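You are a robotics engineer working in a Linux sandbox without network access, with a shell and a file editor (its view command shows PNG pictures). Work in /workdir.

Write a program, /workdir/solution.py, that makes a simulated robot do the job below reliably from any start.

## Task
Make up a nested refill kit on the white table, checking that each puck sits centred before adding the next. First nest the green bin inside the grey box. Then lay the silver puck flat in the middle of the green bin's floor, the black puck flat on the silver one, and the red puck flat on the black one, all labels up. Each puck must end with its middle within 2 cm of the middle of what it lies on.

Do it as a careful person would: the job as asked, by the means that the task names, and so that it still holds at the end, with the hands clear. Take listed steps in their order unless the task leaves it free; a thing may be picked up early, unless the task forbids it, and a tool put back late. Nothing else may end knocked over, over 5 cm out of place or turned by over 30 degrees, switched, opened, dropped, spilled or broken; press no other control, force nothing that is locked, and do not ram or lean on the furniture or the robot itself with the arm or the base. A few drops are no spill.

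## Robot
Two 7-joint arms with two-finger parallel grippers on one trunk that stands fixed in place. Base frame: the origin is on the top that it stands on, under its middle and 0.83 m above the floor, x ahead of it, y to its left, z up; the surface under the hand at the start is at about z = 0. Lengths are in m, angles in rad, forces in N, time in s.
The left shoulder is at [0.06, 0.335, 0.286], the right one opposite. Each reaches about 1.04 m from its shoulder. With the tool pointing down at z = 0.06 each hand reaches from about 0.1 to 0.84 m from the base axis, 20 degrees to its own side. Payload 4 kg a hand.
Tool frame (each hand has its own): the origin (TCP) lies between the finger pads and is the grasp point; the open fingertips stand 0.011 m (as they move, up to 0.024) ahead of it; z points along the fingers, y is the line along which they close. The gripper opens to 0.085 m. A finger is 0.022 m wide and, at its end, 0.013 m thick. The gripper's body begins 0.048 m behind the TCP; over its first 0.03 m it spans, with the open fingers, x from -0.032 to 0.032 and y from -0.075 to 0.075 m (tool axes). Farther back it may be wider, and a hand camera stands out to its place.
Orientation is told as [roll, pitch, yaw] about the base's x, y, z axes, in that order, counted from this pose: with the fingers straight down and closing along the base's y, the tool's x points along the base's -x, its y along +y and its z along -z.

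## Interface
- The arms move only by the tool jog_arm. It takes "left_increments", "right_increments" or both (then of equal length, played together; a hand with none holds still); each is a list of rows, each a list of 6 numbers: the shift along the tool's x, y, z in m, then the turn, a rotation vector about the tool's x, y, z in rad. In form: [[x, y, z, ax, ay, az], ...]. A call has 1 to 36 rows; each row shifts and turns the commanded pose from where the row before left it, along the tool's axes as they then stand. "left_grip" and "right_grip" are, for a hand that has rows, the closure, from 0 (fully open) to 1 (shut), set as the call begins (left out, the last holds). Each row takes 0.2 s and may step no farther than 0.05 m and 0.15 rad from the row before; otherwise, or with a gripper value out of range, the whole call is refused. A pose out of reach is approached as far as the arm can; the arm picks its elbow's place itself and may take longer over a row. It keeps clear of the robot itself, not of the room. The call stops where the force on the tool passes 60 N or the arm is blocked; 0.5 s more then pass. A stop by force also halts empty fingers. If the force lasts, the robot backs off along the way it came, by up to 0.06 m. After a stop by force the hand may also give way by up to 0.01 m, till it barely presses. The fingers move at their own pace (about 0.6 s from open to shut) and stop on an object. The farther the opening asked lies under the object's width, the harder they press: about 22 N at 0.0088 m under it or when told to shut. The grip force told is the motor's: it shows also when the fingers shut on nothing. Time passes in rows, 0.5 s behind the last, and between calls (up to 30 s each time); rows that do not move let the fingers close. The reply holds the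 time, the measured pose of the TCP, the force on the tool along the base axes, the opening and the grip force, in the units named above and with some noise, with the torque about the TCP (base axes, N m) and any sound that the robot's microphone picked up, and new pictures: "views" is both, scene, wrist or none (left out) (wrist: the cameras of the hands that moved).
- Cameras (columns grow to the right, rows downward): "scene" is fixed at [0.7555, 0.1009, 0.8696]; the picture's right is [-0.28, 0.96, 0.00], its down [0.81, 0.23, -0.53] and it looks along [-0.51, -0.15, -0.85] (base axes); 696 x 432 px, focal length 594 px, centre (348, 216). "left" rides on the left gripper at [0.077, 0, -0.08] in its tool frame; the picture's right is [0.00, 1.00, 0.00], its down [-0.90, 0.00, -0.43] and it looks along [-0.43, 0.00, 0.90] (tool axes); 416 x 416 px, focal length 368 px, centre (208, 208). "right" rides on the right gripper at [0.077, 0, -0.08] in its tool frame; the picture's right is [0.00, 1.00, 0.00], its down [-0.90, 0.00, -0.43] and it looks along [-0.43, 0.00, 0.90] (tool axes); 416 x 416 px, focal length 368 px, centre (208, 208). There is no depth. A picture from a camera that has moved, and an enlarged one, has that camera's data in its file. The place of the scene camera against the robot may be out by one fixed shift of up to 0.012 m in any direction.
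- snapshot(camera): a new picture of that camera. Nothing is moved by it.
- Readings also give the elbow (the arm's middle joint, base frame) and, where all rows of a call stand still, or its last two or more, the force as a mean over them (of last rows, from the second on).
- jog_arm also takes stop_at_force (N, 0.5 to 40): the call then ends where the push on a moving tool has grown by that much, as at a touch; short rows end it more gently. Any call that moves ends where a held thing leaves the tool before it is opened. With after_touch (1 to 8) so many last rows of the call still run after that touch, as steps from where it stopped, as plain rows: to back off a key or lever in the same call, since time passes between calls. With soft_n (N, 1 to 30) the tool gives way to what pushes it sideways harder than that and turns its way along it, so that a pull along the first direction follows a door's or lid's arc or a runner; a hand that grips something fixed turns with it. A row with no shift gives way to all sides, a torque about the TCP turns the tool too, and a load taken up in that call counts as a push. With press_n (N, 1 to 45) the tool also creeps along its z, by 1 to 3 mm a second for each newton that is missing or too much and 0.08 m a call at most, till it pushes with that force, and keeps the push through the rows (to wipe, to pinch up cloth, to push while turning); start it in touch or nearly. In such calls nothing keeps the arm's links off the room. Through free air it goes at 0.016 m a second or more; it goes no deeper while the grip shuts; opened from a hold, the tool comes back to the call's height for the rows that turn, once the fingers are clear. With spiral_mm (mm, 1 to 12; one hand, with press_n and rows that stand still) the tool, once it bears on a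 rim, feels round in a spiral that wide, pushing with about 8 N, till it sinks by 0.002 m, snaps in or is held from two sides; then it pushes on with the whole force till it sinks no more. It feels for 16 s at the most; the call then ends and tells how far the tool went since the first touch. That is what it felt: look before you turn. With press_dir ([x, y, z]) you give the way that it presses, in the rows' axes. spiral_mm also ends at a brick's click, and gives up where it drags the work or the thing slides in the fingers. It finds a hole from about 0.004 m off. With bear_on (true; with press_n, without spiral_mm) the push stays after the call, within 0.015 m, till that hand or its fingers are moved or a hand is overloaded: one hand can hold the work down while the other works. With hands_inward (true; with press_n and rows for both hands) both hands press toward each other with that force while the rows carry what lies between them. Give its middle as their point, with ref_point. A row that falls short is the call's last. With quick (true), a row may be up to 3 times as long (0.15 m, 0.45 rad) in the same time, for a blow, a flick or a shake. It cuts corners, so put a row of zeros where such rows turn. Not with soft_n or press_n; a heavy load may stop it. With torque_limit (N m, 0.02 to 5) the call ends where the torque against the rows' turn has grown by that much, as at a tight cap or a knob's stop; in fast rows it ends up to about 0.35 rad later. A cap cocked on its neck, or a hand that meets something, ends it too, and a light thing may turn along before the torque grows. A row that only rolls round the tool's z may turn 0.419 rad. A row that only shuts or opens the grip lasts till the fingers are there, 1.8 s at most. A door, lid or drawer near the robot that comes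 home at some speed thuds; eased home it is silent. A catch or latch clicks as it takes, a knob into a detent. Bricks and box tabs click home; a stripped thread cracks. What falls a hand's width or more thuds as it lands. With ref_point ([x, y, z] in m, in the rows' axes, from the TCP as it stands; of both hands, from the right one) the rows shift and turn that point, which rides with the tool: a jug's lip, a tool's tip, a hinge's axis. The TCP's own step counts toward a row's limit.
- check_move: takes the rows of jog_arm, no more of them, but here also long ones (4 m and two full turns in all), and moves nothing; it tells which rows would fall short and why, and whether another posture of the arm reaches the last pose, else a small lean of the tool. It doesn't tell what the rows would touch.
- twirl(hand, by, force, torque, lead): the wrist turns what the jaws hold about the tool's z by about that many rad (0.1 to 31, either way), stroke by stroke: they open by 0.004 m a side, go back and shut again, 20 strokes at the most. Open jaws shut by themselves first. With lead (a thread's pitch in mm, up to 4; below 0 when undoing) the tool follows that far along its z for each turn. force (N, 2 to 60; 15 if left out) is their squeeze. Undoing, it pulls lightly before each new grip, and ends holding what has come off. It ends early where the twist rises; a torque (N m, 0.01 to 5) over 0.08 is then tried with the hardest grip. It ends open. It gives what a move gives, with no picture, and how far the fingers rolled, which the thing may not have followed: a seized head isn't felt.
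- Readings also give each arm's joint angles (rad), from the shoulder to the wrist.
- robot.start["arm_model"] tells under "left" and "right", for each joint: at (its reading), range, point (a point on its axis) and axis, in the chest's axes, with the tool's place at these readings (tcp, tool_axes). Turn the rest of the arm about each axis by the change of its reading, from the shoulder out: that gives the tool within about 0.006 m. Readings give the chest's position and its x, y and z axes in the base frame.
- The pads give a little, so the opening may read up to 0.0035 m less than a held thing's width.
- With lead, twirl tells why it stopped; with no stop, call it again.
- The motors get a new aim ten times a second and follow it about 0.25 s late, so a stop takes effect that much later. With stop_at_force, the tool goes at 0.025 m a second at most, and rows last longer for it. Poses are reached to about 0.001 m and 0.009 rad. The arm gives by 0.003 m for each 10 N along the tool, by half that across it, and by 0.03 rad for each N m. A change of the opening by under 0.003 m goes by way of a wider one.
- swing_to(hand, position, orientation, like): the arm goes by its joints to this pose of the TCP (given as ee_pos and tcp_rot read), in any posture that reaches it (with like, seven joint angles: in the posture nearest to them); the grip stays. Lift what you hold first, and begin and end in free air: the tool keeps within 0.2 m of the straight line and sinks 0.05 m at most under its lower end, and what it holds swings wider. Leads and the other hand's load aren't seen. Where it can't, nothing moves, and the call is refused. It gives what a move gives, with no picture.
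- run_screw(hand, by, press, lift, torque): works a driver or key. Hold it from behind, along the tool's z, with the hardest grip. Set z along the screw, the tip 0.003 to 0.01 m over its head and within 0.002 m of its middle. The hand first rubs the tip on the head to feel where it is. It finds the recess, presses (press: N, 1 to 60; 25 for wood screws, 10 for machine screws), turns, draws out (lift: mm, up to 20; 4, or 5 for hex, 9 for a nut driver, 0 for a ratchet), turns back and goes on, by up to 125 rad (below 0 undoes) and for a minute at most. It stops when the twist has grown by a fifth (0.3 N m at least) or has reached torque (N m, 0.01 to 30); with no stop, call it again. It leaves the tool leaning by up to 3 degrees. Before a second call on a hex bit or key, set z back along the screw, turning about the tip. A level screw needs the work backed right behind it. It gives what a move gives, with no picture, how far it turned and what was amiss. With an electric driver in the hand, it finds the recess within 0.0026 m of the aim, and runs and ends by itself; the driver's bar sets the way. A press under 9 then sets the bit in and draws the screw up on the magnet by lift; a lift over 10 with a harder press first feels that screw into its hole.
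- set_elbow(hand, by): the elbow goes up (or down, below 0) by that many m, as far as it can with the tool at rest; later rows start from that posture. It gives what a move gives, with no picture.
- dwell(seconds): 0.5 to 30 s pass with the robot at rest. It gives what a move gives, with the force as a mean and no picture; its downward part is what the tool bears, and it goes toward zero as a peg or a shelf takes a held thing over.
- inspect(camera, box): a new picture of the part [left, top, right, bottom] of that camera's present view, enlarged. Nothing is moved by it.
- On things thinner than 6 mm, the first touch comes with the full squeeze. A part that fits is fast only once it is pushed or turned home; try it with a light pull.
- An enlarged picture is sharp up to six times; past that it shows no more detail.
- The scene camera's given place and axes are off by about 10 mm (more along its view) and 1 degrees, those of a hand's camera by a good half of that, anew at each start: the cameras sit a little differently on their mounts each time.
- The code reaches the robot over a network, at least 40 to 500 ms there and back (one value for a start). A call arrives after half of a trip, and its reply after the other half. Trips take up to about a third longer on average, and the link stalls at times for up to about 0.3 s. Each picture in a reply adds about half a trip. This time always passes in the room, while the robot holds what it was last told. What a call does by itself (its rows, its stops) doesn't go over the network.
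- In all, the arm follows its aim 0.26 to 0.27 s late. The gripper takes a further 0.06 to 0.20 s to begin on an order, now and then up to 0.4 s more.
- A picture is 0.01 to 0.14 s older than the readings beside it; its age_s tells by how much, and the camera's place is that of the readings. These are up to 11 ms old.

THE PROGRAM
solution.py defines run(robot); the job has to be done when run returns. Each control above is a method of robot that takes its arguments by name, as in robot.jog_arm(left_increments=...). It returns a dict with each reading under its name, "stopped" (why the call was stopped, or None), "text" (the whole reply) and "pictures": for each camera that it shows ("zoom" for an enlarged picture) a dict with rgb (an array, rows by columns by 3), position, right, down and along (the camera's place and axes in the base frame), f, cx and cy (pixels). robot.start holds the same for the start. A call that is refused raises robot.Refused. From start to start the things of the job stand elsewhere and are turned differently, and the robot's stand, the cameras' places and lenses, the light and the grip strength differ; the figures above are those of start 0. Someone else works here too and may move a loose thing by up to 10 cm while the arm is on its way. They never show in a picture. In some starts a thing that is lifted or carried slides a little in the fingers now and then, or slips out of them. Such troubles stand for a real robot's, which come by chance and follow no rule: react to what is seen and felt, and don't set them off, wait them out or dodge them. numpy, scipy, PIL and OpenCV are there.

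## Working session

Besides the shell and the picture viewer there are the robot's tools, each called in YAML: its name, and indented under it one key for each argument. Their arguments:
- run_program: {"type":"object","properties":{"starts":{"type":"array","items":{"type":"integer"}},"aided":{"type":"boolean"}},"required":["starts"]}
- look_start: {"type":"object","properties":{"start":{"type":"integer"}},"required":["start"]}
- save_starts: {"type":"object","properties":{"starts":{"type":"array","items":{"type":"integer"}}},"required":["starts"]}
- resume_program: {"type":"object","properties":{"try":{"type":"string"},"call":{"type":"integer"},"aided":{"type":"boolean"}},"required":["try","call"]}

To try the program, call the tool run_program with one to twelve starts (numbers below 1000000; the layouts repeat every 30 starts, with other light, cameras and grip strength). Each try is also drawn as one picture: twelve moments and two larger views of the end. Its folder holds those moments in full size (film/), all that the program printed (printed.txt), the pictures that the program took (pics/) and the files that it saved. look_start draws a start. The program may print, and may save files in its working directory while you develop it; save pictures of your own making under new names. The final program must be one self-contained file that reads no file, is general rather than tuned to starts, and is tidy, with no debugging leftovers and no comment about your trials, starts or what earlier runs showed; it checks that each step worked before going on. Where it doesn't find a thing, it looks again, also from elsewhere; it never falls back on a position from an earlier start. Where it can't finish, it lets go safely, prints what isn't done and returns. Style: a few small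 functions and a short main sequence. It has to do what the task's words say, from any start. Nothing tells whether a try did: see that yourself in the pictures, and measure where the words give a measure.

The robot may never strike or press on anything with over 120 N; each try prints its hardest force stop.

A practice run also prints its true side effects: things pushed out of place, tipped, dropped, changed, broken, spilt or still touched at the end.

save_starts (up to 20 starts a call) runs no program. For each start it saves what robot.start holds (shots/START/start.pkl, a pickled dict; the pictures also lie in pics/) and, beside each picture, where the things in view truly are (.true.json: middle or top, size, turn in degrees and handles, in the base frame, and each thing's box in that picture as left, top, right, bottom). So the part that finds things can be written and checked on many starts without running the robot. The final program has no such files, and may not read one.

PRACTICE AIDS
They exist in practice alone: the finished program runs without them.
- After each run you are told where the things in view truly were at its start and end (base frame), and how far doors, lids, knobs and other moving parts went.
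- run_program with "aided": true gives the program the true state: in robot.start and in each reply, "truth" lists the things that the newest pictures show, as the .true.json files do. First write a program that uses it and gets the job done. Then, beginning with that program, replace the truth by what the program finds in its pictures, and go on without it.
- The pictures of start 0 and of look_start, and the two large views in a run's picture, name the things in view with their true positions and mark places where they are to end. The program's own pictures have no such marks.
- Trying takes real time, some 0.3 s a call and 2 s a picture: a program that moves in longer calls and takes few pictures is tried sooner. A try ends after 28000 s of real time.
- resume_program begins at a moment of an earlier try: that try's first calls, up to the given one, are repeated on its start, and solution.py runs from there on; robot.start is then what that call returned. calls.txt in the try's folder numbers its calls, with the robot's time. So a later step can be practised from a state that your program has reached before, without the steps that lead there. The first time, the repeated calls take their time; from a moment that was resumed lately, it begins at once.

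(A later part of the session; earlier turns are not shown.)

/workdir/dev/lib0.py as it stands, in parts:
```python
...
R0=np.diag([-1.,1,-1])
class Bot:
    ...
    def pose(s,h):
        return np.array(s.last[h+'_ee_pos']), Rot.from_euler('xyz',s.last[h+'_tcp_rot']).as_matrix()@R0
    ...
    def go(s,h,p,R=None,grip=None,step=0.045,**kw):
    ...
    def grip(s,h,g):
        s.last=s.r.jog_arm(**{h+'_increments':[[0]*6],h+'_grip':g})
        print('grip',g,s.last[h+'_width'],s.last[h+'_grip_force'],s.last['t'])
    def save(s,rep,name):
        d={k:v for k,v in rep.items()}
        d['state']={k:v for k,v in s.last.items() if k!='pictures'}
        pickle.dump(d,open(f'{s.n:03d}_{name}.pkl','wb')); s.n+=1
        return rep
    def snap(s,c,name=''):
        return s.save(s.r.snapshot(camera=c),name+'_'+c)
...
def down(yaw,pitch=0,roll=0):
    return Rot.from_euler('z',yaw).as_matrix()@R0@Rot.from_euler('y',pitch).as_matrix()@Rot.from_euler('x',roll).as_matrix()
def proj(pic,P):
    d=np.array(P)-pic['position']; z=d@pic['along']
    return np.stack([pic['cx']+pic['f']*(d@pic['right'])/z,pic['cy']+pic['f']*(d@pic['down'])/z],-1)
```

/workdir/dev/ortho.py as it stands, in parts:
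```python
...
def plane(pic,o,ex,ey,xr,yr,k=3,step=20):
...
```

View /workdir/dev/m.png

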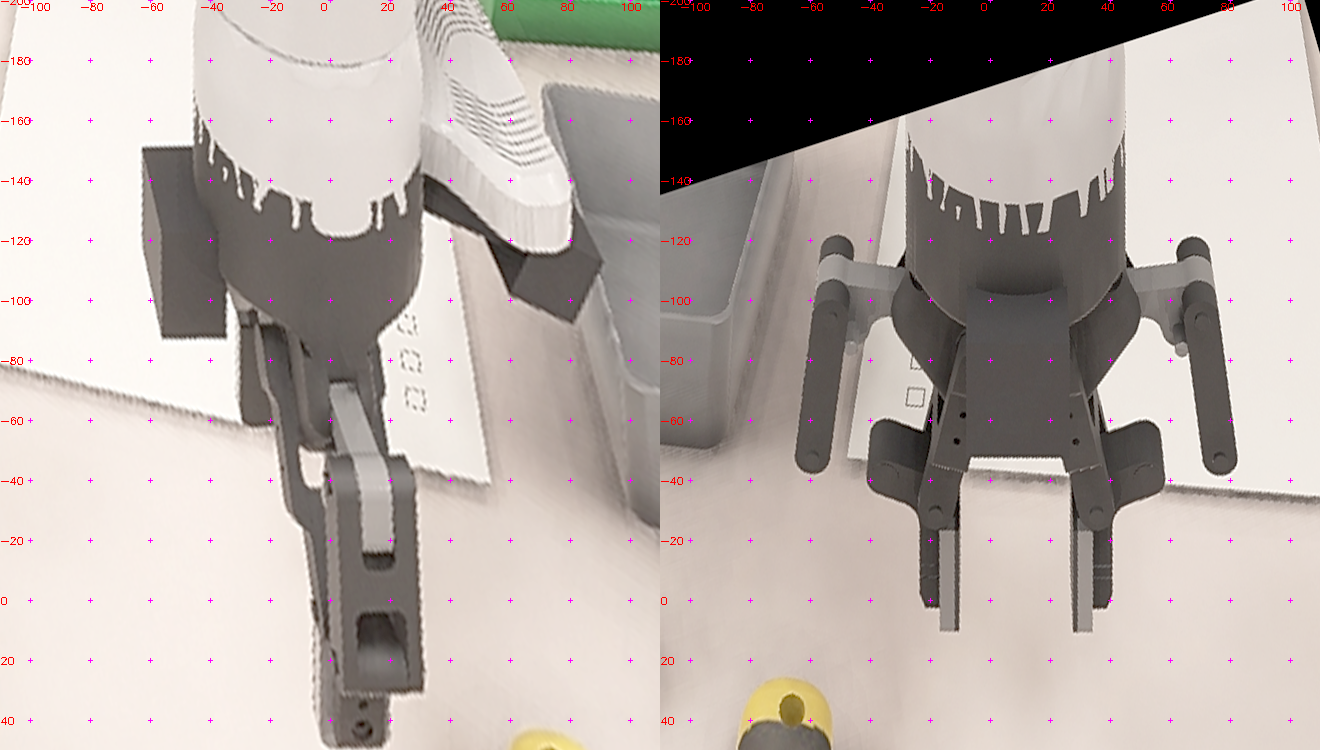

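```bash
cd /workdir; cat > dev/kin0.py <<'E'
class Kin:
    def __init__(s,start,h):
        m=start['arm_model'][h]; c=np.array(start['chest position'])
        s.at=np.array(m['at']); s.pt=np.array(m['point'])+c; s.ax=np.array(m['axis']); s.ax/=np.linalg.norm(s.ax,axis=1)[:,None]
        s.tcp=np.array(m['tcp'])+c; s.R=np.array(m['tool_axes']).T; s.rng=np.array(m['range'])
    def fk(s,q):
        R=np.eye(3); t=np.zeros(3); P=[];A=[]
        for i in range(7):
            P.append(R@s.pt[i]+t); A.append(R@s.ax[i])
            Ri=Rot.from_rotvec(s.ax[i]*(q[i]-s.at[i])).as_matrix()
            t=t+R@(s.pt[i]-Ri@s.pt[i]); R=R@Ri
        return R@s.tcp+t,R@s.R,np.array(P),np.array(A)
    def ik(s,p,R,q3=0):
        w=p-0.31*R[:,2]-s.pt[0]
        q=np.array([np.arctan2(w[1],w[0])*s.ax[0][2],0.4,q3,1.7,0,1.1,0.])
        for it in range(60):
            a,Ra,P,A=s.fk(q)
            e=np.r_[p-a,Rot.from_matrix(R@Ra.T).as_rotvec()]
            if it==0:
                q[6]+=e[3:]@A[6]; continue
            J=np.vstack([np.cross(A,a-P).T,A.T]); J[:,2]=0
            dq=J.T@np.linalg.solve(J@J.T+1e-4*np.eye(6),e); q+=dq/max(1,np.abs(dq).max()/0.4)
            if np.abs(e).max()<1e-5: break
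        return (q+np.pi)%(2*np.pi)-np.pi,np.abs(e).max()
def swing(b,h,p,R,q3=0):
    q,e=Kin(b.r.start,h).ik(np.array(p),R,q3)
    t=b.last['t']
    b.last=b.r.swing_to(hand=h,position=list(map(float,p)),orientation=Rot.from_matrix(R@R0).as_euler('xyz').tolist(),like=q.tolist())
    print('swing',h,np.round(q,2),round(e,5),'->',b.last[h+'_joint angles'],b.last[h+'_ee_pos'],'dt',round(b.last['t']-t,1),b.last['stopped'])
E
cat dev/lib0.py dev/kin0.py > solution.py; cat >> solution.py <<'E'
def run(robot):
    b=Bot(robot)
    def T(name):
        return [t for t in b.last['truth'] if t['name']==name][0]
    bn=T('parts bin'); c=np.array(bn['centre']); a=np.radians(bn['yaw']); print(bn)
    ex=np.array([np.cos(a),np.sin(a),0])
    yaw=a-np.pi/2
    swing(b,'right',[0.3,-0.35,0.4],down(-1.5))
    swing(b,'left',[0.25,0.2,0.4],down(0))
    swing(b,'left',[0.25,0.2,0.4],down(yaw))
    b.go('left',[c[0]-0.05,c[1]-0.05,0.3],down(yaw))
    b.go('left',[c[0]-0.015*ex[0],c[1]-0.015*ex[1],0.2],down(yaw))
    b.snap('left','bin')
    for off,g in ((0.015,0.555),(0.008,0.555),(0.004,0.555),(0.004,0.48),(0.0,0.48)):
        p=c-off*ex
        b.grip('left',g)
        b.go('left',[p[0],p[1],0.1],down(yaw))
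        b.go('left',[p[0],p[1],0.07],down(yaw))
        b.go('left',[p[0],p[1],0.015],down(yaw),stop_at_force=4)
        print('   ',b.last['left_wrist_torque'],(np.array(b.last['left_ee_pos'])-c)@ex)
        b.go('left',[p[0],p[1],0.15],down(yaw))
        r=robot.snapshot(camera='left'); b.last['truth']=r['truth']; print(off,g,T('parts bin')['centre'],T('parts bin')['yaw'])
        c=np.array(T('parts bin')['centre'])
E
```

```text
(no output)
```

run_program:
  starts: [27]
  aided: true

```text
start 27: the program ran to its end; ended at 68 s after 36 calls; force stops 0; side effects: none; picture: runs/005_start27/film.png
truly, at the start (base frame, m): parts bin middle [0.363, 0.282, 0.036], turned -96.0 degrees; spare box top [0.198, 0.036, 0.004], turned 13.0 degrees; puck middle [0.533, -0.243, 0.01], turned 142.0 degrees; first green parts bin top [0.363, 0.283, 0.003], turned -96.0 degrees; puck middle [0.121, -0.239, 0.01], turned -68.0 degrees; puck middle [0.255, -0.3, 0.01], turned 132.0 degrees; cross screwdriver middle [0.446, -0.2, 0.015], turned -84.0 degrees; parts box middle [0.198, 0.036, 0.03], turned 13.0 degrees; clipboard middle [0.546, 0.15, 0.009], turned 0.0 degrees; ring binder middle [0.55, 0.45, 0.159], turned -90.0 degrees
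truly, at the end (base frame, m): parts bin middle [0.363, 0.28, 0.036], turned -96.0 degrees; spare box top [0.198, 0.036, 0.004], turned 13.0 degrees; puck middle [0.533, -0.243, 0.01], turned 142.0 degrees; first green parts bin top [0.363, 0.281, 0.003], turned -96.0 degrees; puck middle [0.121, -0.239, 0.01], turned -68.0 degrees; puck middle [0.255, -0.3, 0.01], turned 132.0 degrees; ring binder middle [0.55, 0.45, 0.159], turned -90.0 degrees; clipboard middle [0.546, 0.15, 0.009], turned 0.0 degrees; parts box middle [0.198, 0.036, 0.03], turned 13.0 degrees; spray bottle trigger middle [0.47, -0.633, 0.225], turned to -0.0 degrees (shut 0.0, open 20.0); cross screwdriver middle [0.446, -0.2, 0.015], turned -84.0 degrees
truly, parts that move: spray bottle trigger turns from 0 (shut) to 20 (open) degrees: -0 at the start, -0 to -0 on the way, -0 at the end
 at [0.3638 0.2879 0.0702] err [0.0004 0.0019 0.0002] 0.0081 q [0.283, 0.436, 0.195, 2.293, -0.211, 0.422, 0.197] F [-0.1, 0.3, 0.4] w 0.0376
STOP stopped in row 2 (left hand): the force on the tool changed by as much as was asked; the commanded pose now lies on the row's line, as far along as the tool got
left t 47.8 at [0.3638 0.2857 0.0256] err [ 0.0004 -0.0003  0.0106] 0.0001 q [0.234, 0.572, 0.124, 2.318, -0.26, 0.262, 0.225] F [-1.2, 0.3, 0.8] w 0.0376
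    [-0.01, 0.01, -0.02] -0.0037633537834767727
left t 49.5 at [0.3638 0.289  0.1499] err [ 0.0004  0.003  -0.0001] 0.0058 q [0.363, 0.232, 0.279, 2.194, -0.098, 0.721, 0.086] F [1.3, -0.2, 0.6] w 0.0376
0.004 0.555 [0.363, 0.28, 0.036] -96.0
grip 0.48 0.0444 0.1 51.8
left t 53.4 at [0.3613 0.2841 0.0993] err [-0.0021  0.0001 -0.0007] 0.0041 q [0.337, 0.358, 0.237, 2.262, -0.159, 0.541, 0.129] F [0.0, 0.4, -0.3] w 0.0444
left t 54.6 at [0.3638 0.2828 0.0707] err [ 0.0004 -0.0012  0.0007] 0.0041 q [0.305, 0.44, 0.201, 2.283, -0.199, 0.438, 0.164] F [-1.0, 0.3, 0.2] w 0.0444
STOP stopped in row 1 (left hand): the force on the tool changed by as much as was asked; the commanded pose now lies on the row's line, as far along as the tool got
left t 56.5 at [0.3639 0.2819 0.0574] err [ 0.0005 -0.0021  0.0424] 0.0036 q [0.281, 0.478, 0.171, 2.295, -0.222, 0.386, 0.183] F [-0.5, 1.1, 0.7] w 0.0451
    [-0.1, 0.02, 0.01] -0.001983667218140566
left t 58.4 at [0.3617 0.2852 0.1512] err [-0.0017  0.0012  0.0012] 0.0064 q [0.379, 0.227, 0.274, 2.196, -0.087, 0.723, 0.058] F [0.2, -0.8, -0.1] w 0.0443
0.004 0.48 [0.363, 0.28, 0.036] -96.0
grip 0.48 0.0443 0.1 60.5
left t 62.1 at [0.3654 0.2805 0.099 ] err [ 0.0024  0.0005 -0.001 ] 0.002 q [0.337, 0.363, 0.229, 2.253, -0.157, 0.538, 0.117] F [1.0, 0.6, -0.1] w 0.0443
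left t 63.4 at [0.3615 0.2786 0.0694] err [-0.0015 -0.0014 -0.0006] 0.0001 q [0.312, 0.44, 0.19, 2.293, -0.199, 0.422, 0.147] F [-0.7, 0.3, -0.5] w 0.0443
STOP stopped in row 1 (left hand): the force on the tool changed by as much as was asked; the commanded pose now lies on the row's line, as far along as the tool got
left t 65.5 at [0.3627 0.2775 0.0573] err [-0.0003 -0.0025  0.0423] 0.0067 q [0.29, 0.475, 0.164, 2.302, -0.218, 0.375, 0.166] F [0.1, -0.2, 1.6] w 0.0443
    [-0.07, 0.01, -0.04] 0.002517663277400978
left t 67.2 at [0.3639 0.2816 0.1477] err [ 0.0009  0.0016 -0.0023] 0.0045 q [0.375, 0.241, 0.262, 2.192, -0.091, 0.717, 0.051] F [0.1, 0.8, -0.3] w 0.0443
0.0 0.48 [0.363, 0.28, 0.036] -96.0
```

```bash
cd /workdir; cut -c1-200 runs/*_start27/printed.txt | grep -v "^grip"
```

```text
{'name': 'parts bin', 'centre': [0.363, 0.282, 0.036], 'size': [0.13, 0.103, 0.072], 'yaw': -96.0, 'tilt': 0, 'foot_top_z': [0.0, 0.072]}
swing right [-0.09 -0.18  0.    1.72  0.    1.6   1.73] 0.0 -> [-0.122, -0.173, -0.026, 1.716, -0.005, 1.602, 1.74] [0.3, -0.35, 0.3997] dt 3.4 None
swing left [ 0.59 -0.2   0.    1.74  0.    1.61  2.55] 0.0 -> [0.592, -0.202, 0.0, 1.735, -0.002, 1.607, 2.552] [0.2495, 0.2004, 0.4005] dt 2.3 None
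swing left [ 0.59 -0.2   0.    1.74  0.    1.61 -0.49] 0.0 -> [0.593, -0.202, -0.002, 1.737, 0.0, 1.604, -0.487] [0.2501, 0.1999, 0.3996] dt 10.0 None
left t 17.4 at [0.3103 0.2316 0.2995] err [-0.0027 -0.0004 -0.0005] 0.0049 q [0.51, -0.075, 0.129, 1.957, 0.009, 1.262, -0.274] F [0.1, 0.1, 0.3] w 0.0851
left t 19.1 at [0.3647 0.2975 0.2018] err [0.0001 0.0006 0.0018] 0.0102 q [0.34, 0.138, 0.271, 2.091, -0.047, 0.925, 0.056] F [-0.7, 0.6, -0.8] w 0.0851
left t 23.8 at [0.3677 0.298  0.1   ] err [0.0031 0.0011 0.    ] 0.0051 q [0.304, 0.363, 0.26, 2.251, -0.178, 0.546, 0.192] F [0.0, 0.3, 0.4] w 0.0376
left t 25.0 at [0.3656 0.2985 0.0702] err [0.001  0.0016 0.0002] 0.0039 q [0.265, 0.442, 0.216, 2.288, -0.222, 0.431, 0.239] F [0.2, 0.2, 0.6] w 0.0376
STOP stopped in row 2 (left hand): the force on the tool changed by as much as was asked; the commanded pose now lies on the row's line, as far along as the tool got
left t 28.2 at [0.3636 0.2962 0.0258] err [-0.001  -0.0007  0.0108] 0.0039 q [0.204, 0.571, 0.129, 2.325, -0.278, 0.26, 0.281] F [-0.6, 0.6, 1.3] w 0.0376
    [0.0, 0.02, -0.01] -0.014184927992190118
left t 29.9 at [0.3643 0.296  0.1471] err [-0.0003 -0.0009 -0.0029] 0.0079 q [0.354, 0.237, 0.293, 2.201, -0.101, 0.709, 0.108] F [0.1, 0.9, 0.0] w 0.0376
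0.015 0.555 [0.363, 0.282, 0.036] -96.0
left t 33.5 at [0.3637 0.2894 0.1013] err [-0.0001 -0.0006  0.0013] 0.0055 q [0.325, 0.354, 0.25, 2.257, -0.169, 0.55, 0.155] F [0.4, -0.3, 0.6] w 0.0376
left t 34.7 at [0.3639 0.2891 0.0703] err [ 0.0001 -0.0009  0.0003] 0.0044 q [0.284, 0.44, 0.204, 2.29, -0.216, 0.429, 0.204] F [0.2, 0.4, 0.2] w 0.0376
STOP stopped in row 2 (left hand): the force on the tool changed by as much as was asked; the commanded pose now lies on the row's line, as far along as the tool got
left t 37.9 at [0.3631 0.2898 0.0256] err [-0.0007 -0.0002  0.0106] 0.0034 q [0.216, 0.571, 0.122, 2.323, -0.269, 0.258, 0.251] F [-0.5, 0.2, 1.7] w 0.0376
    [0.04, 0.02, 0.0] -0.007767723630199325
left t 39.7 at [0.3644 0.2867 0.151 ] err [ 0.0006 -0.0033  0.001 ] 0.0066 q [0.375, 0.232, 0.283, 2.19, -0.096, 0.726, 0.08] F [-0.6, -0.6, 0.1] w 0.0376
0.008 0.555 [0.363, 0.282, 0.036] -96.0
left t 43.1 at [0.3621 0.2874 0.0999] err [-0.0013  0.0014 -0.0001] 0.0072 q [0.335, 0.356, 0.246, 2.26, -0.161, 0.543, 0.134] F [-0.4, 0.4, -1.1] w 0.0376
left t 44.4 at [0.3638 0.2879 0.0702] err [0.0004 0.0019 0.0002] 0.0081 q [0.283, 0.436, 0.195, 2.293, -0.211, 0.422, 0.197] F [-0.1, 0.3, 0.4] w 0.0376
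STOP stopped in row 2 (left hand): the force on the tool changed by as much as was asked; the commanded pose now lies on the row's line, as far along as the tool got
left t 47.8 at [0.3638 0.2857 0.0256] err [ 0.0004 -0.0003  0.0106] 0.0001 q [0.234, 0.572, 0.124, 2.318, -0.26, 0.262, 0.225] F [-1.2, 0.3, 0.8] w 0.0376
    [-0.01, 0.01, -0.02] -0.0037633537834767727
left t 49.5 at [0.3638 0.289  0.1499] err [ 0.0004  0.003  -0.0001] 0.0058 q [0.363, 0.232, 0.279, 2.194, -0.098, 0.721, 0.086] F [1.3, -0.2, 0.6] w 0.0376
0.004 0.555 [0.363, 0.28, 0.036] -96.0
left t 53.4 at [0.3613 0.2841 0.0993] err [-0.0021  0.0001 -0.0007] 0.0041 q [0.337, 0.358, 0.237, 2.262, -0.159, 0.541, 0.129] F [0.0, 0.4, -0.3] w 0.0444
left t 54.6 at [0.3638 0.2828 0.0707] err [ 0.0004 -0.0012  0.0007] 0.0041 q [0.305, 0.44, 0.201, 2.283, -0.199, 0.438, 0.164] F [-1.0, 0.3, 0.2] w 0.0444
STOP stopped in row 1 (left hand): the force on the tool changed by as much as was asked; the commanded pose now lies on the row's line, as far along as the tool got
left t 56.5 at [0.3639 0.2819 0.0574] err [ 0.0005 -0.0021  0.0424] 0.0036 q [0.281, 0.478, 0.171, 2.295, -0.222, 0.386, 0.183] F [-0.5, 1.1, 0.7] w 0.0451
    [-0.1, 0.02, 0.01] -0.001983667218140566
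left t 58.4 at [0.3617 0.2852 0.1512] err [-0.0017  0.0012  0.0012] 0.0064 q [0.379, 0.227, 0.274, 2.196, -0.087, 0.723, 0.058] F [0.2, -0.8, -0.1] w 0.0443
0.004 0.48 [0.363, 0.28, 0.036] -96.0
left t 62.1 at [0.3654 0.2805 0.099 ] err [ 0.0024  0.0005 -0.001 ] 0.002 q [0.337, 0.363, 0.229, 2.253, -0.157, 0.538, 0.117] F [1.0, 0.6, -0.1] w 0.0443
left t 63.4 at [0.3615 0.2786 0.0694] err [-0.0015 -0.0014 -0.0006] 0.0001 q [0.312, 0.44, 0.19, 2.293, -0.199, 0.422, 0.147] F [-0.7, 0.3, -0.5] w 0.0443
STOP stopped in row 1 (left hand): the force on the tool changed by as much as was asked; the commanded pose now lies on the row's line, as far along as the tool got
left t 65.5 at [0.3627 0.2775 0.0573] err [-0.0003 -0.0025  0.0423] 0.0067 q [0.29, 0.475, 0.164, 2.302, -0.218, 0.375, 0.166] F [0.1, -0.2, 1.6] w 0.0443
    [-0.07, 0.01, -0.04] 0.002517663277400978
left t 67.2 at [0.3639 0.2816 0.1477] err [ 0.0009  0.0016 -0.0023] 0.0045 q [0.375, 0.241, 0.262, 2.192, -0.091, 0.717, 0.051] F [0.1, 0.8, -0.3] w 0.0443
0.0 0.48 [0.363, 0.28, 0.036] -96.0
```

```bash
cd /workdir; ls runs/005_start27/film; cat dev/lib0.py dev/kin0.py > solution.py; cat >> solution.py <<'E'
def run(robot):
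    b=Bot(robot)
    swing(b,'left',[0.2,0.6,0.4],down(2.5))
    swing(b,'right',[0.35,-0.35,0.15],down(-0.6))
    q0=np.array(b.last['right_joint angles']); t0=b.last['t']
    swing(b,'right',[0.38,0.2,0.15],down(-3.5))
    q1=np.array(b.last['right_joint angles'])
    k=Kin(robot.start,'right')
    for u in np.linspace(0,1,6): print(np.round(k.fk(q0+u*(q1-q0))[0],3))
    print(t0,b.last['t'],b.last['right_tcp_rot'])
    for d in (0.04,-0.04,0.04,-0.04):
        r=robot.jog_arm(right_increments=[[d,d/2,0,0,0,0]]*2); print(r['right_ee_pos'],r['right_tcp_rot'],r['t'])
        r=robot.dwell(seconds=0.5); print('   ',r['right_ee_pos'],r['right_tcp_rot'],r['t'])
    b.last=r
    p,R=b.pose('right')
    for tgt,yaw in (([0.07,0.0,0.08],-3.14),([0.1,0.0,0.03],-3.14),([0.12,0.0,0.03],-3.14),([0.0,-0.08,0.03],-4.7),([0.17,0.3,0.03],-3.14),([0.22,0.3,0.03],-3.14)):
        Rt=down(yaw); rv=Rot.from_matrix(R.T@Rt).as_rotvec()
        rows=[[*(R.T@(np.array([tgt[0],tgt[1],0.2])-p)),*rv],[0,0,0.2-tgt[2],0,0,0]]
        r=robot.check_move(right_increments=np.array(rows).tolist()); print(tgt,r['text'],[k for k in r if k not in('truth','pictures','text')])
E
```

```text
00_0s.png
01_6s.png
02_16s.png
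03_22s.png
04_28s.png
05_34s.png
06_40s.png
07_48s.png
08_54s.png
09_59s.png
10_66s.png
11_68s.png
```

run_program:
  starts: [4]
  aided: true

```text
start 4: the program ran to its end; ended at 31 s after 17 calls; force stops 0; side effects: manual tipped; manual on the floor; manual was pushed out of place; manual was dropped, not set down; picture: runs/006_start4/film.png
truly, at the start (base frame, m): parts bin middle [0.307, 0.276, 0.036], turned 59.0 degrees; spare box top [0.182, 0.089, 0.004], turned -99.0 degrees; puck middle [0.341, -0.134, 0.01], turned -4.0 degrees; first green parts bin top [0.306, 0.276, 0.003], turned 59.0 degrees; puck middle [0.119, -0.055, 0.01], turned 139.0 degrees; puck middle [0.289, -0.303, 0.01], turned 63.0 degrees; ring binder middle [0.5, 0.45, 0.159], turned -90.0 degrees; clipboard middle [0.56, 0.215, 0.009], turned 0.0 degrees; parts box middle [0.182, 0.089, 0.03], turned -99.0 degrees; cross screwdriver middle [0.46, -0.135, 0.015], turned -84.0 degrees
truly, at the end (base frame, m): parts bin middle [0.307, 0.276, 0.036], turned 59.0 degrees; spare box top [0.182, 0.089, 0.004], turned -99.0 degrees; puck middle [0.341, -0.134, 0.01], turned -4.0 degrees; first green parts bin top [0.306, 0.276, 0.003], turned 59.0 degrees; puck middle [0.119, -0.055, 0.01], turned 139.0 degrees; puck middle [0.289, -0.303, 0.01], turned 63.0 degrees; clipboard middle [0.56, 0.215, 0.009], turned 0.0 degrees; parts box middle [0.182, 0.089, 0.03], turned -99.0 degrees
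swing left [-1.1  -0.02  0.    1.59  0.    1.58  1.74] 0.0 -> [-1.243, -0.021, -0.138, 1.581, -0.007, 1.581, 1.745] [0.2003, 0.5998, 0.4002] dt 4.1 None
swing right [-0.07  0.2   0.    2.23  0.    0.71  2.61] 0.0 -> [-0.138, 0.206, -0.072, 2.225, 0.017, 0.709, 2.597] [0.3501, -0.3504, 0.1504] dt 3.3 None
swing right [ 1.03  0.87  0.    1.02 -0.    1.25 -1.38] 0.0 -> [1.037, 0.867, 0.026, 1.021, -0.023, 1.253, -1.37] [0.3798, 0.2003, 0.1497] dt 12.3 None
[ 0.35 -0.35  0.15]
[ 0.425 -0.275  0.159]
[ 0.473 -0.171  0.163]
[ 0.484 -0.049  0.163]
[0.454 0.08  0.159]
[0.38  0.201 0.15 ]
7.4 19.7 [0.002, -0.002, 2.784]
[0.44, 0.1339, 0.1513] [0.0, -0.005, 2.786] 20.7
    [0.4405, 0.134, 0.1516] [0.002, -0.002, 2.784] 21.9
[0.3806, 0.1991, 0.1482] [0.003, 0.002, 2.784] 22.9
    [0.3804, 0.1994, 0.1484] [0.002, -0.002, 2.784] 24.0
[0.4401, 0.1351, 0.1498] [0.002, -0.002, 2.784] 25.9
    [0.4402, 0.135, 0.1496] [0.002, -0.002, 2.784] 27.0
[0.3815, 0.2011, 0.15] [0.0, -0.002, 2.784] 28.8
    [0.3813, 0.2012, 0.1498] [0.002, -0.002, 2.784] 29.9
[0.07, 0.0, 0.08] every row is in reach ['stopped', 'every row is in reach']
[0.1, 0.0, 0.03] every row is in reach ['stopped', 'every row is in reach']
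[0.12, 0.0, 0.03] every row is in reach ['stopped', 'every row is in reach']
[0.0, -0.08, 0.03] every row is in reach ['stopped', 'every row is in reach']
[0.17, 0.3, 0.03] right hand would fall short: row 1, 2 (row 1: the arm would meet the other arm; short by 0.012 m and 0.017 rad; no clear posture reaches the last pose from here; it does with the tool turned by [0.262, 0.0, 0.0] rad about the base axes) ['stopped', 'right hand would fall short']
[0.22, 0.3, 0.03] every row is in reach ['stopped', 'every row is in reach']
```

View /workdir/runs/006_start4/film.png

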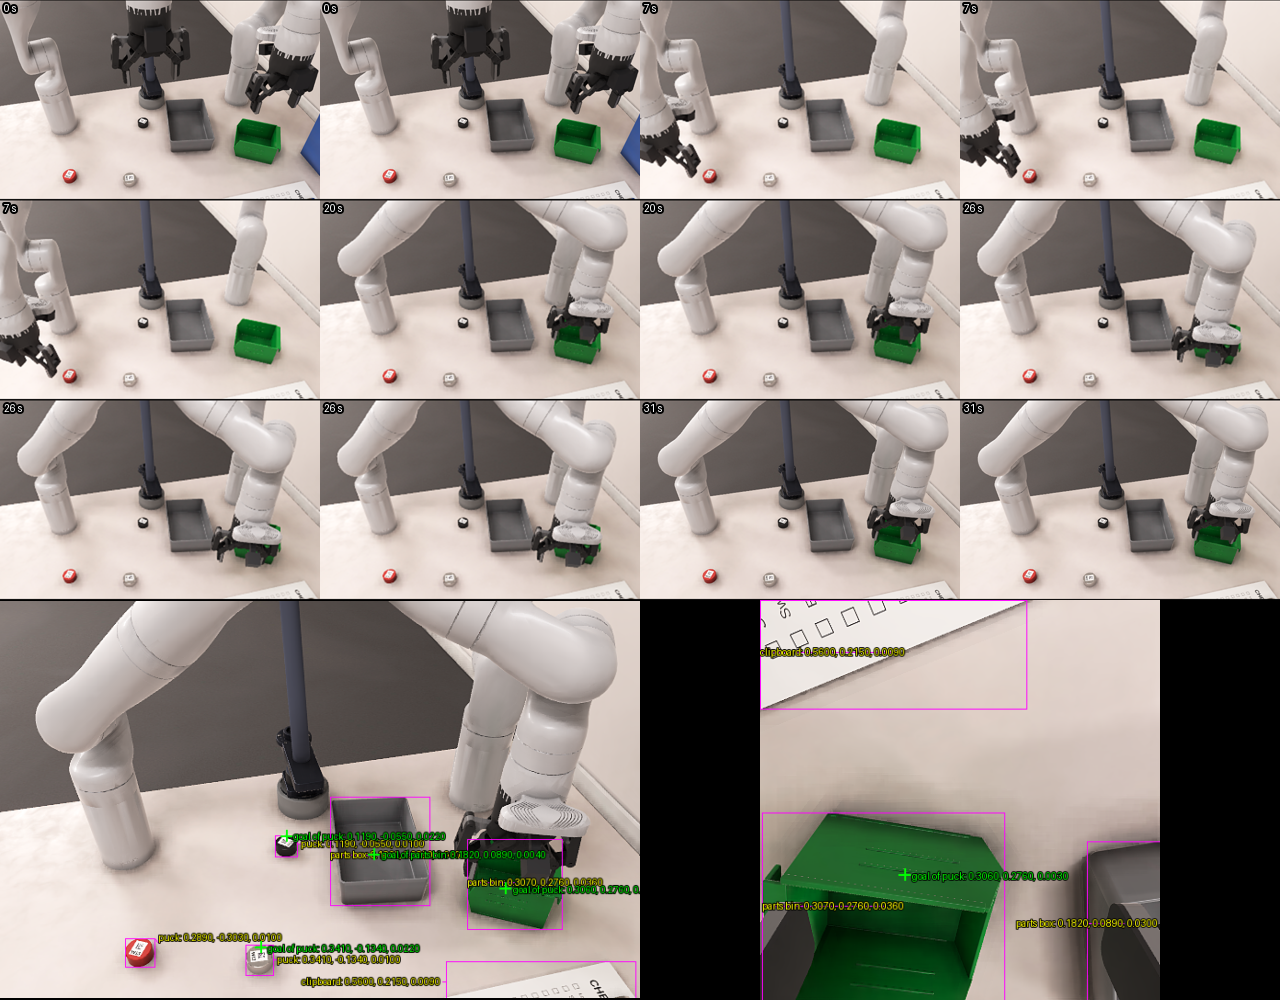

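```bash
cd /workdir; cat > dev/mast.py <<'E'
import pickle,numpy as np,cv2,sys
sys.path.insert(0,'/workdir/dev')
from lib0 import *
from ortho import plane
from PIL import Image
from scipy.optimize import least_squares
def ray(pic,u,v):
    d=np.array(pic['along'])+np.array(pic['right'])*(u-pic['cx'])/pic['f']+np.array(pic['down'])*(v-pic['cy'])/pic['f']; return d
# box fit (start 26 zoom)
pic=pickle.load(open('/workdir/runs/004_start26/001_box_zscene.pkl','rb'))['pictures']['zoom']
Rb=Rot.from_euler('z',-92,degrees=True).as_matrix(); cb=np.array([.202,.114,0])
obs=[((1,-1,1),(855-696,173)),((-1,-1,1),(971-696,36)),((-1,1,1),(1295-696,137)),((1,1,1),(1201-696,297)),((1,-1,0),(867-696,252)),((1,1,0),(1187-696,368))]
def res(x):
    r=[]
    for (a,b,t),uv in obs:
        P=np.array([a*.07,b*.1,.06]) if t else np.array([a*x[3],b*x[4],0])
        r+=list(proj(pic,cb+Rb@P+x[:3])-uv)
    return r
s=least_squares(res,[0,0,0,.066,.096]); print(s.x,np.round(s.fun,1))
off=s.x[:3]
pm=pickle.load(open('/workdir/runs/004_start26/000_mast_zscene.pkl','rb'))['pictures']['zoom']
a=plane(pm,off+[0,-0.02,0],[1,0,0],[0,0,-1],(-120,100),(-160,40))
d=pickle.load(open('/workdir/shots/13/start.pkl','rb'))['pictures']['scene']
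b=plane(d,[0,0,0],[1,0,0],[0,0,-1],(-300,200),(-700,50),k=0.8,step=100)
d=pickle.load(open('/workdir/shots/5/start.pkl','rb'))['pictures']['scene']
c=plane(d,[0,0,0],[1,0,0],[0,0,-1],(-300,200),(-700,50),k=0.8,step=100)
Image.fromarray(np.hstack([a,b[:600],c[:600]])).save('/workdir/dev/m.png')
# left wall and the tall machine
d=pickle.load(open('/workdir/shots/4/start.pkl','rb'))['pictures']['scene']
for uv in ((545,60),(680,180)):
    r=ray(d,*uv); print('wall',d['position']+r*(-0.83-d['position'][2])/r[2])
d=pickle.load(open('/workdir/shots/2/start.pkl','rb'))['pictures']['scene']
for uv in ((497,125),(565,150),(530,152),(480,158),(535,175)):
    r=ray(d,*uv); print('machine',d['position']+r*(0-d['position'][2])/r[2])
E
python3 dev/mast.py
```

```text
[ 0.00478206  0.02771716 -0.00373324  0.06489655  0.09542389] [-0.9 -0.8 -1.2  1.6 -0.6  1.8  2.6 -2.   0.2 -1.  -0.4  0.8]
wall [-2.09630764  1.71145836 -0.83      ]
wall [-0.86994252  1.70931819 -0.83      ]
machine [ 0.48297957 -0.74068925  0.        ]
machine [ 0.25703604 -0.72296001  0.        ]
machine [ 0.31504118 -0.64276268  0.        ]
machine [ 0.385192   -0.51417531  0.        ]
machine [ 2.35622568e-01 -5.32116543e-01 -1.11022302e-16]
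```

View /workdir/dev/m.png

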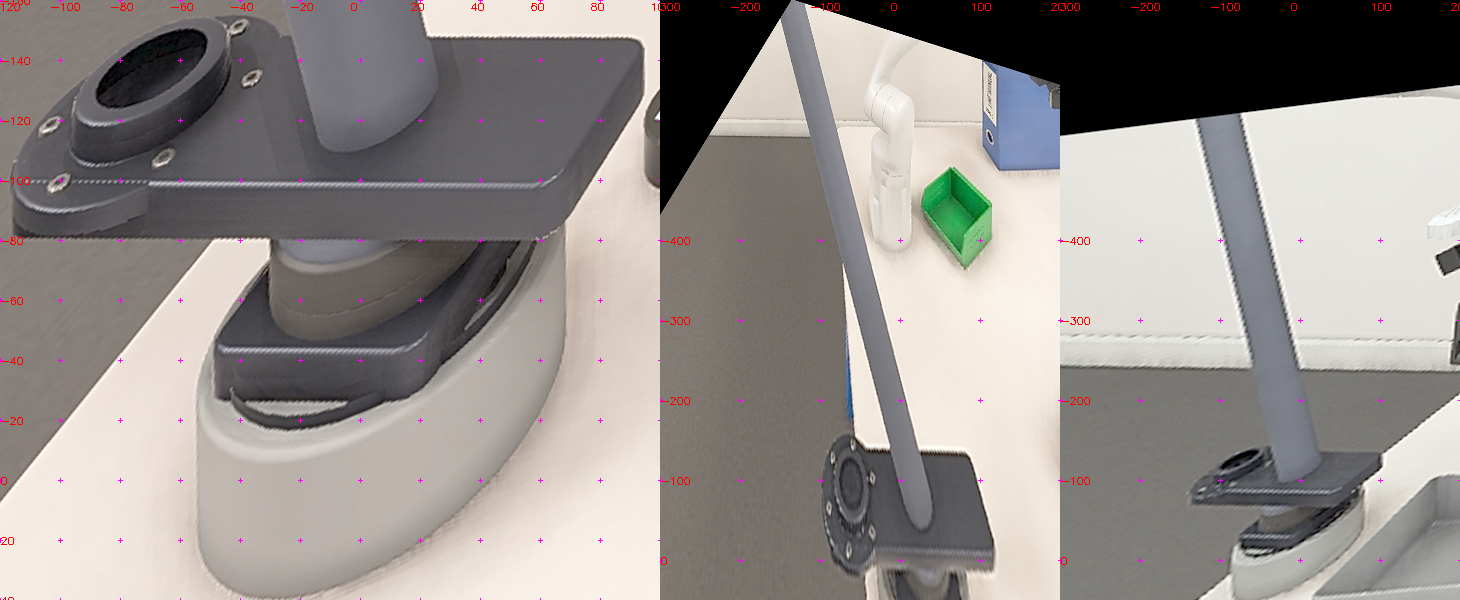

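```bash
mkdir -p /workdir/src; cd /workdir/src; cat > a_base.py <<'E'
"""Nest the green bin in the grey box, then stack the silver, black and red pucks in the bin.

Poses are 4x4 matrices in the base frame; most functions take whole arrays of them.
"""
from collections import namedtuple
from itertools import product

import cv2
import numpy as np
from scipy import ndimage
from scipy.spatial import ConvexHull
from scipy.spatial.transform import Rotation

PUCKS = ("silver", "black", "red")
PUCK_R, PUCK_H = 0.019, 0.019
BOX_FLOOR, BIN_FLOOR, BIN_H = 0.004, 0.003, 0.072
STACK_SHIFT = 0.009  # toward the bin's low front, so that the knuckles clear its back wall
OPEN = 0.085
HIGH = 0.40  # above everything on the table
DOWN = np.diag([-1.0, 1, -1, 1])  # the tool's axes at orientation [0, 0, 0]


class Trouble(Exception):
    """A step did not work out."""


# ---------------------------------------------------------------- geometry

def pose(x=0.0, y=0.0, z=0.0, yaw=0.0, pitch=0.0):
    x, y, z, yaw, pitch = np.broadcast_arrays(x, y, z, yaw, pitch)
    out = np.tile(np.eye(4), x.shape + (1, 1))
    turn = Rotation.from_euler("ZY", np.stack([yaw.ravel(), pitch.ravel()], -1))
    out[..., :3, :3] = turn.as_matrix().reshape(x.shape + (3, 3))
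    out[..., :3, 3] = np.stack([x, y, z], -1)
    return out


def grid(*ranges):
    """Poses for all combinations of x, y, z, yaw and pitch."""
    return pose(*np.meshgrid(*ranges, indexing="ij")).reshape(-1, 4, 4)


def place(frames, points):
    """Points given in these frames, in the base frame."""
    return points @ np.swapaxes(frames[..., :3, :3], -1, -2) + frames[..., None, :3, 3]


def raised(frames, by):
    return pose(z=by) @ frames


def step(a, b):
    """Shift and rotation vector from pose a to pose b, in a's axes."""
    change = np.linalg.inv(a) @ b
    return np.r_[change[:3, 3], Rotation.from_matrix(change[:3, :3]).as_rotvec()]


def gap(a, b):
    """Level distance between poses."""
    return np.linalg.norm(a[..., :2, 3] - b[..., :2, 3], axis=-1)


def heading(frame):
    return np.arctan2(frame[1, 0], frame[0, 0])


def line(a, b, stride=0.03, turn=0.13):
    """Poses along the straight way from a to b, without a itself."""
    whole = step(a, b)
    count = int(max(np.linalg.norm(whole[:3]) / stride, np.linalg.norm(whole[3:]) / turn)) + 1
    parts = np.arange(1, count + 1)[:, None] / count * whole
    out = np.tile(np.eye(4), (count, 1, 1))
    out[:, :3, :3], out[:, :3, 3] = Rotation.from_rotvec(parts[:, 3:]).as_matrix(), parts[:, :3]
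    return a @ out


E
cat > b_arm.py <<'E'
# ---------------------------------------------------------------- arms

class Arm:
    """One arm: its kinematics, its newest readings and the pose that it was last told."""

    def __init__(self, robot, name):
        model, chest = robot.start["arm_model"][name], np.array(robot.start["chest position"])
        self.robot, self.name, self.side = robot, name, 1 if name == "left" else -1
        self.zero, self.limits = np.array(model["at"]), np.array(model["range"])
        self.points, self.axes = model["point"] + chest, np.array(model["axis"])
        self.axes /= np.linalg.norm(self.axes, axis=1, keepdims=True)
        self.twists = np.zeros((7, 4, 4))
        self.twists[:, :3, :3] = np.cross(np.eye(3), self.axes[:, None])
        self.twists[:, :3, 3] = np.cross(self.points, self.axes)
        self.tool = pose(*(model["tcp"] + chest))
        self.tool[:3, :3] = np.transpose(model["tool_axes"])
        self.base = pose(*self.points[0, :2])
        self.read(robot.start)
        self.aim = self.at

    def read(self, reply):
        self.at = pose(*reply[self.name + "_ee_pos"])
        self.at[:3, :3] = Rotation.from_euler("xyz", reply[self.name + "_tcp_rot"]).as_matrix() @ DOWN[:3, :3]
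        self.joints = np.array(reply[self.name + "_joint angles"])
        self.width = reply[self.name + "_width"]

    def forward(self, joints):
        """Tool poses, and the point and axis of each joint, for rows of joint angles."""
        frames, points, axes = np.tile(np.eye(4), (len(joints), 1, 1)), [], []
        for twist, point, axis, angle in zip(self.twists, self.points, self.axes, (joints - self.zero).T):
            points.append(frames[:, :3, :3] @ point + frames[:, :3, 3])
            axes.append(frames[:, :3, :3] @ axis)
            angle = angle[:, None, None]
            frames = frames @ (np.eye(4) + np.sin(angle) * twist + (1 - np.cos(angle)) * (twist @ twist))
        return frames @ self.tool, np.stack(points, 1), np.stack(axes, 1)

    def inverse(self, tools):
        """Elbow-up joint angles for tool poses, and their room to the limits (below 0: out of reach)."""
        wrist = tools[:, :3, 3] - 0.31 * tools[:, :3, 2] - self.points[0]
        joints = np.tile([0, 0.4, 0, 1.7, 0, 1.0, 0], (len(tools), 1))
        joints[:, 0] = np.arctan2(wrist[:, 1], wrist[:, 0]) * np.sign(self.axes[0, 2])
        for count in range(20):
            now, points, axes = self.forward(joints)
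            turn = Rotation.from_matrix(tools[:, :3, :3] @ now[:, :3, :3].transpose(0, 2, 1)).as_rotvec()
            error = np.c_[tools[:, :3, 3] - now[:, :3, 3], turn]
            if count == 0:
                joints[:, 6] = np.sum(turn * axes[:, 6], 1)
                continue
            rates = np.concatenate([np.cross(axes, now[:, None, :3, 3] - points), axes], 2)
            rates[:, 2] = 0
            change = (rates @ np.linalg.solve(rates.transpose(0, 2, 1) @ rates + 1e-4 * np.eye(6), error[..., None]))[..., 0]
            joints += change / np.maximum(1, np.abs(change).max(1, keepdims=True) / 0.4)
        joints = (joints + np.pi) % (2 * np.pi) - np.pi
        spare = np.array([[0.3, 0.1, 0, 0.3, 1.4, 0.1, 0.2], [0.3, 0.1, 0, 0.07, 1.4, 0.1, 0.2]])
        room = np.minimum(joints - self.limits[:, 0] - spare[0], self.limits[:, 1] - spare[1] - joints).min(1)
        return joints, np.where(np.abs(error).max(1) < 1e-3, room, -1)

    def jog(self, path, width=None, touch=None):
        """Follow a path of poses; with touch, up to a push of so many N. Tells whether that push came."""
        options = {} if width is None else {self.name + "_grip": float(1 - width / OPEN)}
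        if touch:
            options["stop_at_force"] = touch
        for first in range(0, len(path), 36):
            part = np.concatenate([self.aim[None], path[first:first + 36]])
            rows = [step(a, b).tolist() for a, b in zip(part, part[1:])]
            reply = self.robot.jog_arm(**{self.name + "_increments": rows}, **options)
            self.read(reply)
            self.aim = part[-1]
            miss = np.abs(step(self.at, self.aim))
            if reply["stopped"] or miss[:3].max() > 0.008 or miss[3:].max() > 0.04:
                self.aim = self.at
                if touch and "as much as was asked" in (reply["stopped"] or ""):
                    return True
                raise Trouble(reply["stopped"] or f"the {self.name} hand fell short")
        return False

    def move(self, goal, touch=None, stride=0.03):
        return self.jog(line(self.aim, goal, stride), touch=touch)

    def grip(self, width):
        self.jog(self.aim[None], width)

    def swing(self, goal):
        """Go by the joints into the elbow-up posture at this pose."""
        angles = Rotation.from_matrix((goal @ DOWN)[:3, :3]).as_euler("xyz")
        try:
            reply = self.robot.swing_to(hand=self.name, position=goal[:3, 3].tolist(), orientation=angles.tolist(),
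                                        like=self.inverse(goal[None])[0][0].tolist())
        except self.robot.Refused as refusal:
            raise Trouble(str(refusal)) from refusal
        self.read(reply)
        self.aim = self.at if reply["stopped"] else goal
        if reply["stopped"]:
            raise Trouble(reply["stopped"])


E
cat > c_clear.py <<'E'
# ---------------------------------------------------------------- clearance

Solid = namedtuple("Solid", "frame half pad")  # a box with these half sizes, grown by pad

WALLS = {  # middle and half sizes, in the thing's own frame
    "box": [((s * 0.0665, 0, 0.03), (0.0035, 0.1, 0.03)) for s in (-1, 1)]
    + [((0, s * 0.0965, 0.03), (0.07, 0.0035, 0.03)) for s in (-1, 1)],
    "bin": [((-0.002, s * 0.0498, 0.036), (0.058, 0.0015, 0.036)) for s in (-1, 1)]
    + [((0.054, 0, 0.036), (0.0013, 0.05, 0.035)), ((0.059, 0, 0.063), (0.0063, 0.05, 0.008)),
       ((-0.058, 0, 0.018), (0.007, 0.05, 0.018))],
    "binder": [((0, 0, 0.159), (0.1425, 0.039, 0.159))],
}


def rod(a, b, radius):
    a, along = np.array(a), np.subtract(b, a)
    frame = pose(*(a + along / 2), np.arctan2(along[1], along[0]), np.arctan2(np.hypot(*along[:2]), along[2]))
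    return Solid(frame, (0, 0, np.linalg.norm(along) / 2), radius)


MAST = [rod((0, 0, 0), (0, 0, 0.04), 0.054), rod((0, 0, 0.1), (-0.2, 0, 1.0), 0.026),
        Solid(pose(-0.022, 0, 0.092), (0.094, 0.025, 0.01), 0.005), rod((-0.08, 0, 0.09), (-0.08, 0, 0.1), 0.042)]


def solids_of(name, frame):
    if name in PUCKS:
        return [Solid(frame @ pose(yaw=a), (0.0175, 0.0073, PUCK_H / 2), 0.0005) for a in np.arange(4) * np.pi / 4]
    return [Solid(frame @ pose(*middle), half, 0.012 if name == "binder" else 0.0) for middle, half in WALLS[name]]


def tip_reach(width):
    """How far the fingertips stand ahead of the TCP at this opening."""
    return np.sqrt(0.0575 ** 2 - (width / 2 - 0.0057) ** 2) - 0.0333


def hand_balls(width):
    """Balls (x, y, z, radius in the tool frame) that cover the fingers, the hand and its cameras."""
    finger = [(0.0065, 0.004), (0.0065, 0.012), (0.0075, 0.022), (0.008, 0.032), (0.016, 0.041), (0.023, 0.042), (0.029, 0.042)]
    balls = [(x, s * (width / 2 + out), tip_reach(width) - up, 0.0065)
             for s in (-1, 1) for out, up in finger for x in ((-0.005, 0.005) if up < 0.03 else (-0.008, 0.008))]
    balls += [(0, s * y, z, r) for s in (-1, 1)
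              for y, z, r in ((0.062, -0.064, 0.014), (0.06, -0.085, 0.016), (0.035, -0.07, 0.022))]
    balls += [(0, 0, z, 0.046) for z in np.linspace(-0.105, -0.31, 6)]
    balls += [(-0.042, 0, -0.092, 0.022), (0.077, 0, -0.097, 0.022), (0.06, 0.025, -0.15, 0.03), (0.06, -0.025, -0.15, 0.03)]
    return np.array(balls)


def load_balls(name, grasp):
    """Balls that cover a thing held with this grasp (the tool's pose in the thing's frame)."""
    points, radius = (np.array(list(product(np.linspace(-0.055, 0.055, 5), np.linspace(-0.04, 0.04, 4), (0.012, 0.06)))), 0.012) \
        if name == "bin" else (np.zeros((1, 3)), PUCK_R)
    return np.c_[place(np.linalg.inv(grasp), points), np.full(len(points), radius)]


def distance(solid, points):
    outside = np.abs((points - solid.frame[:3, 3]) @ solid.frame[:3, :3]) - solid.half
    return np.linalg.norm(np.maximum(outside, 0), axis=-1) + np.minimum(outside.max(-1), 0) - solid.pad


def crowding(centres, radii, solids):
    """A cost for each row of balls that grows as they near the solids, and is endless where they touch."""
    cost = np.zeros(len(centres))
    for solid in solids:
        room = (distance(solid, centres) - radii).min(1)
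        cost += np.where(room > 0, np.exp(-np.abs(room) / 0.008), np.inf)
    return cost


def posture_cost(arm, joints, tools, balls, solids):
    """Crowding of the hand and of the links above it."""
    points = arm.forward(joints)[1]
    share = np.linspace(0, 1, 6)[:, None]
    links = [points[:, None, 3] + share * (points[:, None, end] - points[:, None, 3]) * part for end, part in ((5, 0.9), (1, 0.5))]
    own_foot = rod(arm.base[:3, 3], arm.points[1], 0.062)
    hand = place(tools, balls[:, :3])
    cost = crowding(hand, balls[:, 3], solids + [own_foot]) + crowding(np.concatenate(links, 1), 0.05, solids)
    return np.where((hand[..., 2] - balls[:, 3])[:, balls[:, 2] < -0.05].min(1) > 0.006, cost, np.inf)


def column_cost(arm, tools, width, solids, top):
    """Joint angles at these tool poses, and the cost of going straight down to each from the height top."""
    cost, balls = np.zeros(len(tools)), hand_balls(width)
    joints = np.zeros((len(tools), 7))
    for share in (0, 1, 0.12, 0.25, 0.4, 0.6):
        alive = np.flatnonzero(np.isfinite(cost))
        if len(alive):
            there = raised(tools[alive], share * np.maximum(top - tools[alive, 2, 3], 0))
            angles, room = arm.inverse(there)
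            if share == 0:
                joints[alive] = angles
            here = posture_cost(arm, angles, there, balls, solids) + 0.5 * np.exp(-np.abs(room) / 0.1)
            good = (room > 0) & (np.abs(angles - joints[alive]).max(1) < 1.5)
            cost[alive] = np.where(good, np.maximum(cost[alive], here), np.inf)
    return joints, cost


def route(arm, goal, balls, solids, lowest):
    """A clear path to the goal: straight up, across by the joints, straight down. None if there is none."""
    best, best_cost = None, np.inf
    for height in sorted({lowest, max(lowest, 0.2), max(lowest, 0.3), HIGH, HIGH + 0.07}):
        ends = np.array([raised(end, max(0, height - end[2, 3])) for end in (arm.aim, goal)])
        angles, room = arm.inverse(ends)
        if room[1] < 0:
            break
        angles[0] += arm.joints - arm.inverse(arm.aim[None])[0][0]
        count = int(np.abs(angles[1] - angles[0]) @ [12, 10, 3, 8, 5, 5, 7]) + 1
        eased = 0.5 - 0.5 * np.cos(np.pi * np.arange(1, count + 1) / count)
        joints = angles[0] + eased[:, None] * (angles[1] - angles[0])
        tools = arm.forward(joints)[0]
        tools[-1] = ends[1]
        up = line(arm.aim, ends[0])
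        cost = posture_cost(arm, joints, tools, balls, solids).max() + 0.5 * height
        if height > arm.aim[2, 3] + 0.02:
            cost += posture_cost(arm, arm.inverse(up[-2:])[0], up[-2:], balls, solids).max()
        if cost < best_cost:
            best, best_cost = [arm.aim, ends[0], *tools, goal], cost
    if best is not None:
        return np.concatenate([line(a, b, 0.045, 0.14) for a, b in zip(best, best[1:]) if np.abs(a - b).max() > 1e-6] or [goal[None]])
    return None


E
cd ..; cat > dev/t_plan.py <<'E'
import sys,pickle,json,time,types
exec(''.join(open('/workdir/src/'+f).read() for f in ('a_base.py','b_arm.py','c_clear.py')))
r=types.SimpleNamespace(start=pickle.load(open('/workdir/shots/4/start.pkl','rb')))
for n in ('left','right'):
    a=Arm(r,n)
    for rad,z,psi in ((0.17,0.45,0.4),(0.2,0.43,0.4),(0.2,0.40,0.4),(0.17,0.41,0.4),(0.22,0.41,0.4)):
        T=a.base@pose(yaw=0.3*a.side)@pose(rad,0,z,psi*a.side)@DOWN
        q,room=a.inverse(T[None]); print(n,rad,z,np.round(q,2),room)
t=time.time(); T=grid(0.3,0.1,0.03,np.arange(36)*0.1745,np.linspace(-.6,.6,9))@DOWN
q,c=column_cost(a,T,0.06,MAST,0.15); print(time.time()-t,np.isfinite(c).mean())
print([tip_reach(w) for w in (0.085,0.038,0.003)])
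E
python3 dev/t_plan.py
```

```text
left 0.17 0.45 [[-0.31 -0.33  0.    1.66  0.    1.81  2.75]] [0.10486281]
left 0.2 0.43 [[-0.31 -0.27  0.    1.68  0.    1.72  2.75]] [0.10603322]
left 0.2 0.4 [[-0.31 -0.27  0.    1.79  0.    1.63  2.75]] [0.1060332]
left 0.17 0.41 [[-0.31 -0.34  0.    1.8   0.    1.69  2.75]] [0.10486265]
left 0.22 0.41 [[-0.31 -0.22  0.    1.72  0.    1.65  2.75]] [0.1066362]
right 0.17 0.45 [[-0.31 -0.33  0.    1.66 -0.    1.81  2.75]] [0.10507424]
right 0.2 0.43 [[-0.31 -0.27  0.    1.68 -0.    1.72  2.75]] [0.10623267]
right 0.2 0.4 [[-0.31 -0.27  0.    1.79  0.    1.63  2.75]] [0.10622063]
right 0.17 0.41 [[-0.31 -0.34  0.    1.8  -0.    1.69  2.75]] [0.10505537]
right 0.22 0.41 [[-0.31 -0.22  0.    1.72 -0.    1.65  2.75]] [0.10682654]
0.39299583435058594 0.8395061728395061
[np.float64(0.010881557238286654), np.float64(0.022640682870340434), np.float64(0.024046403548958498)]
```

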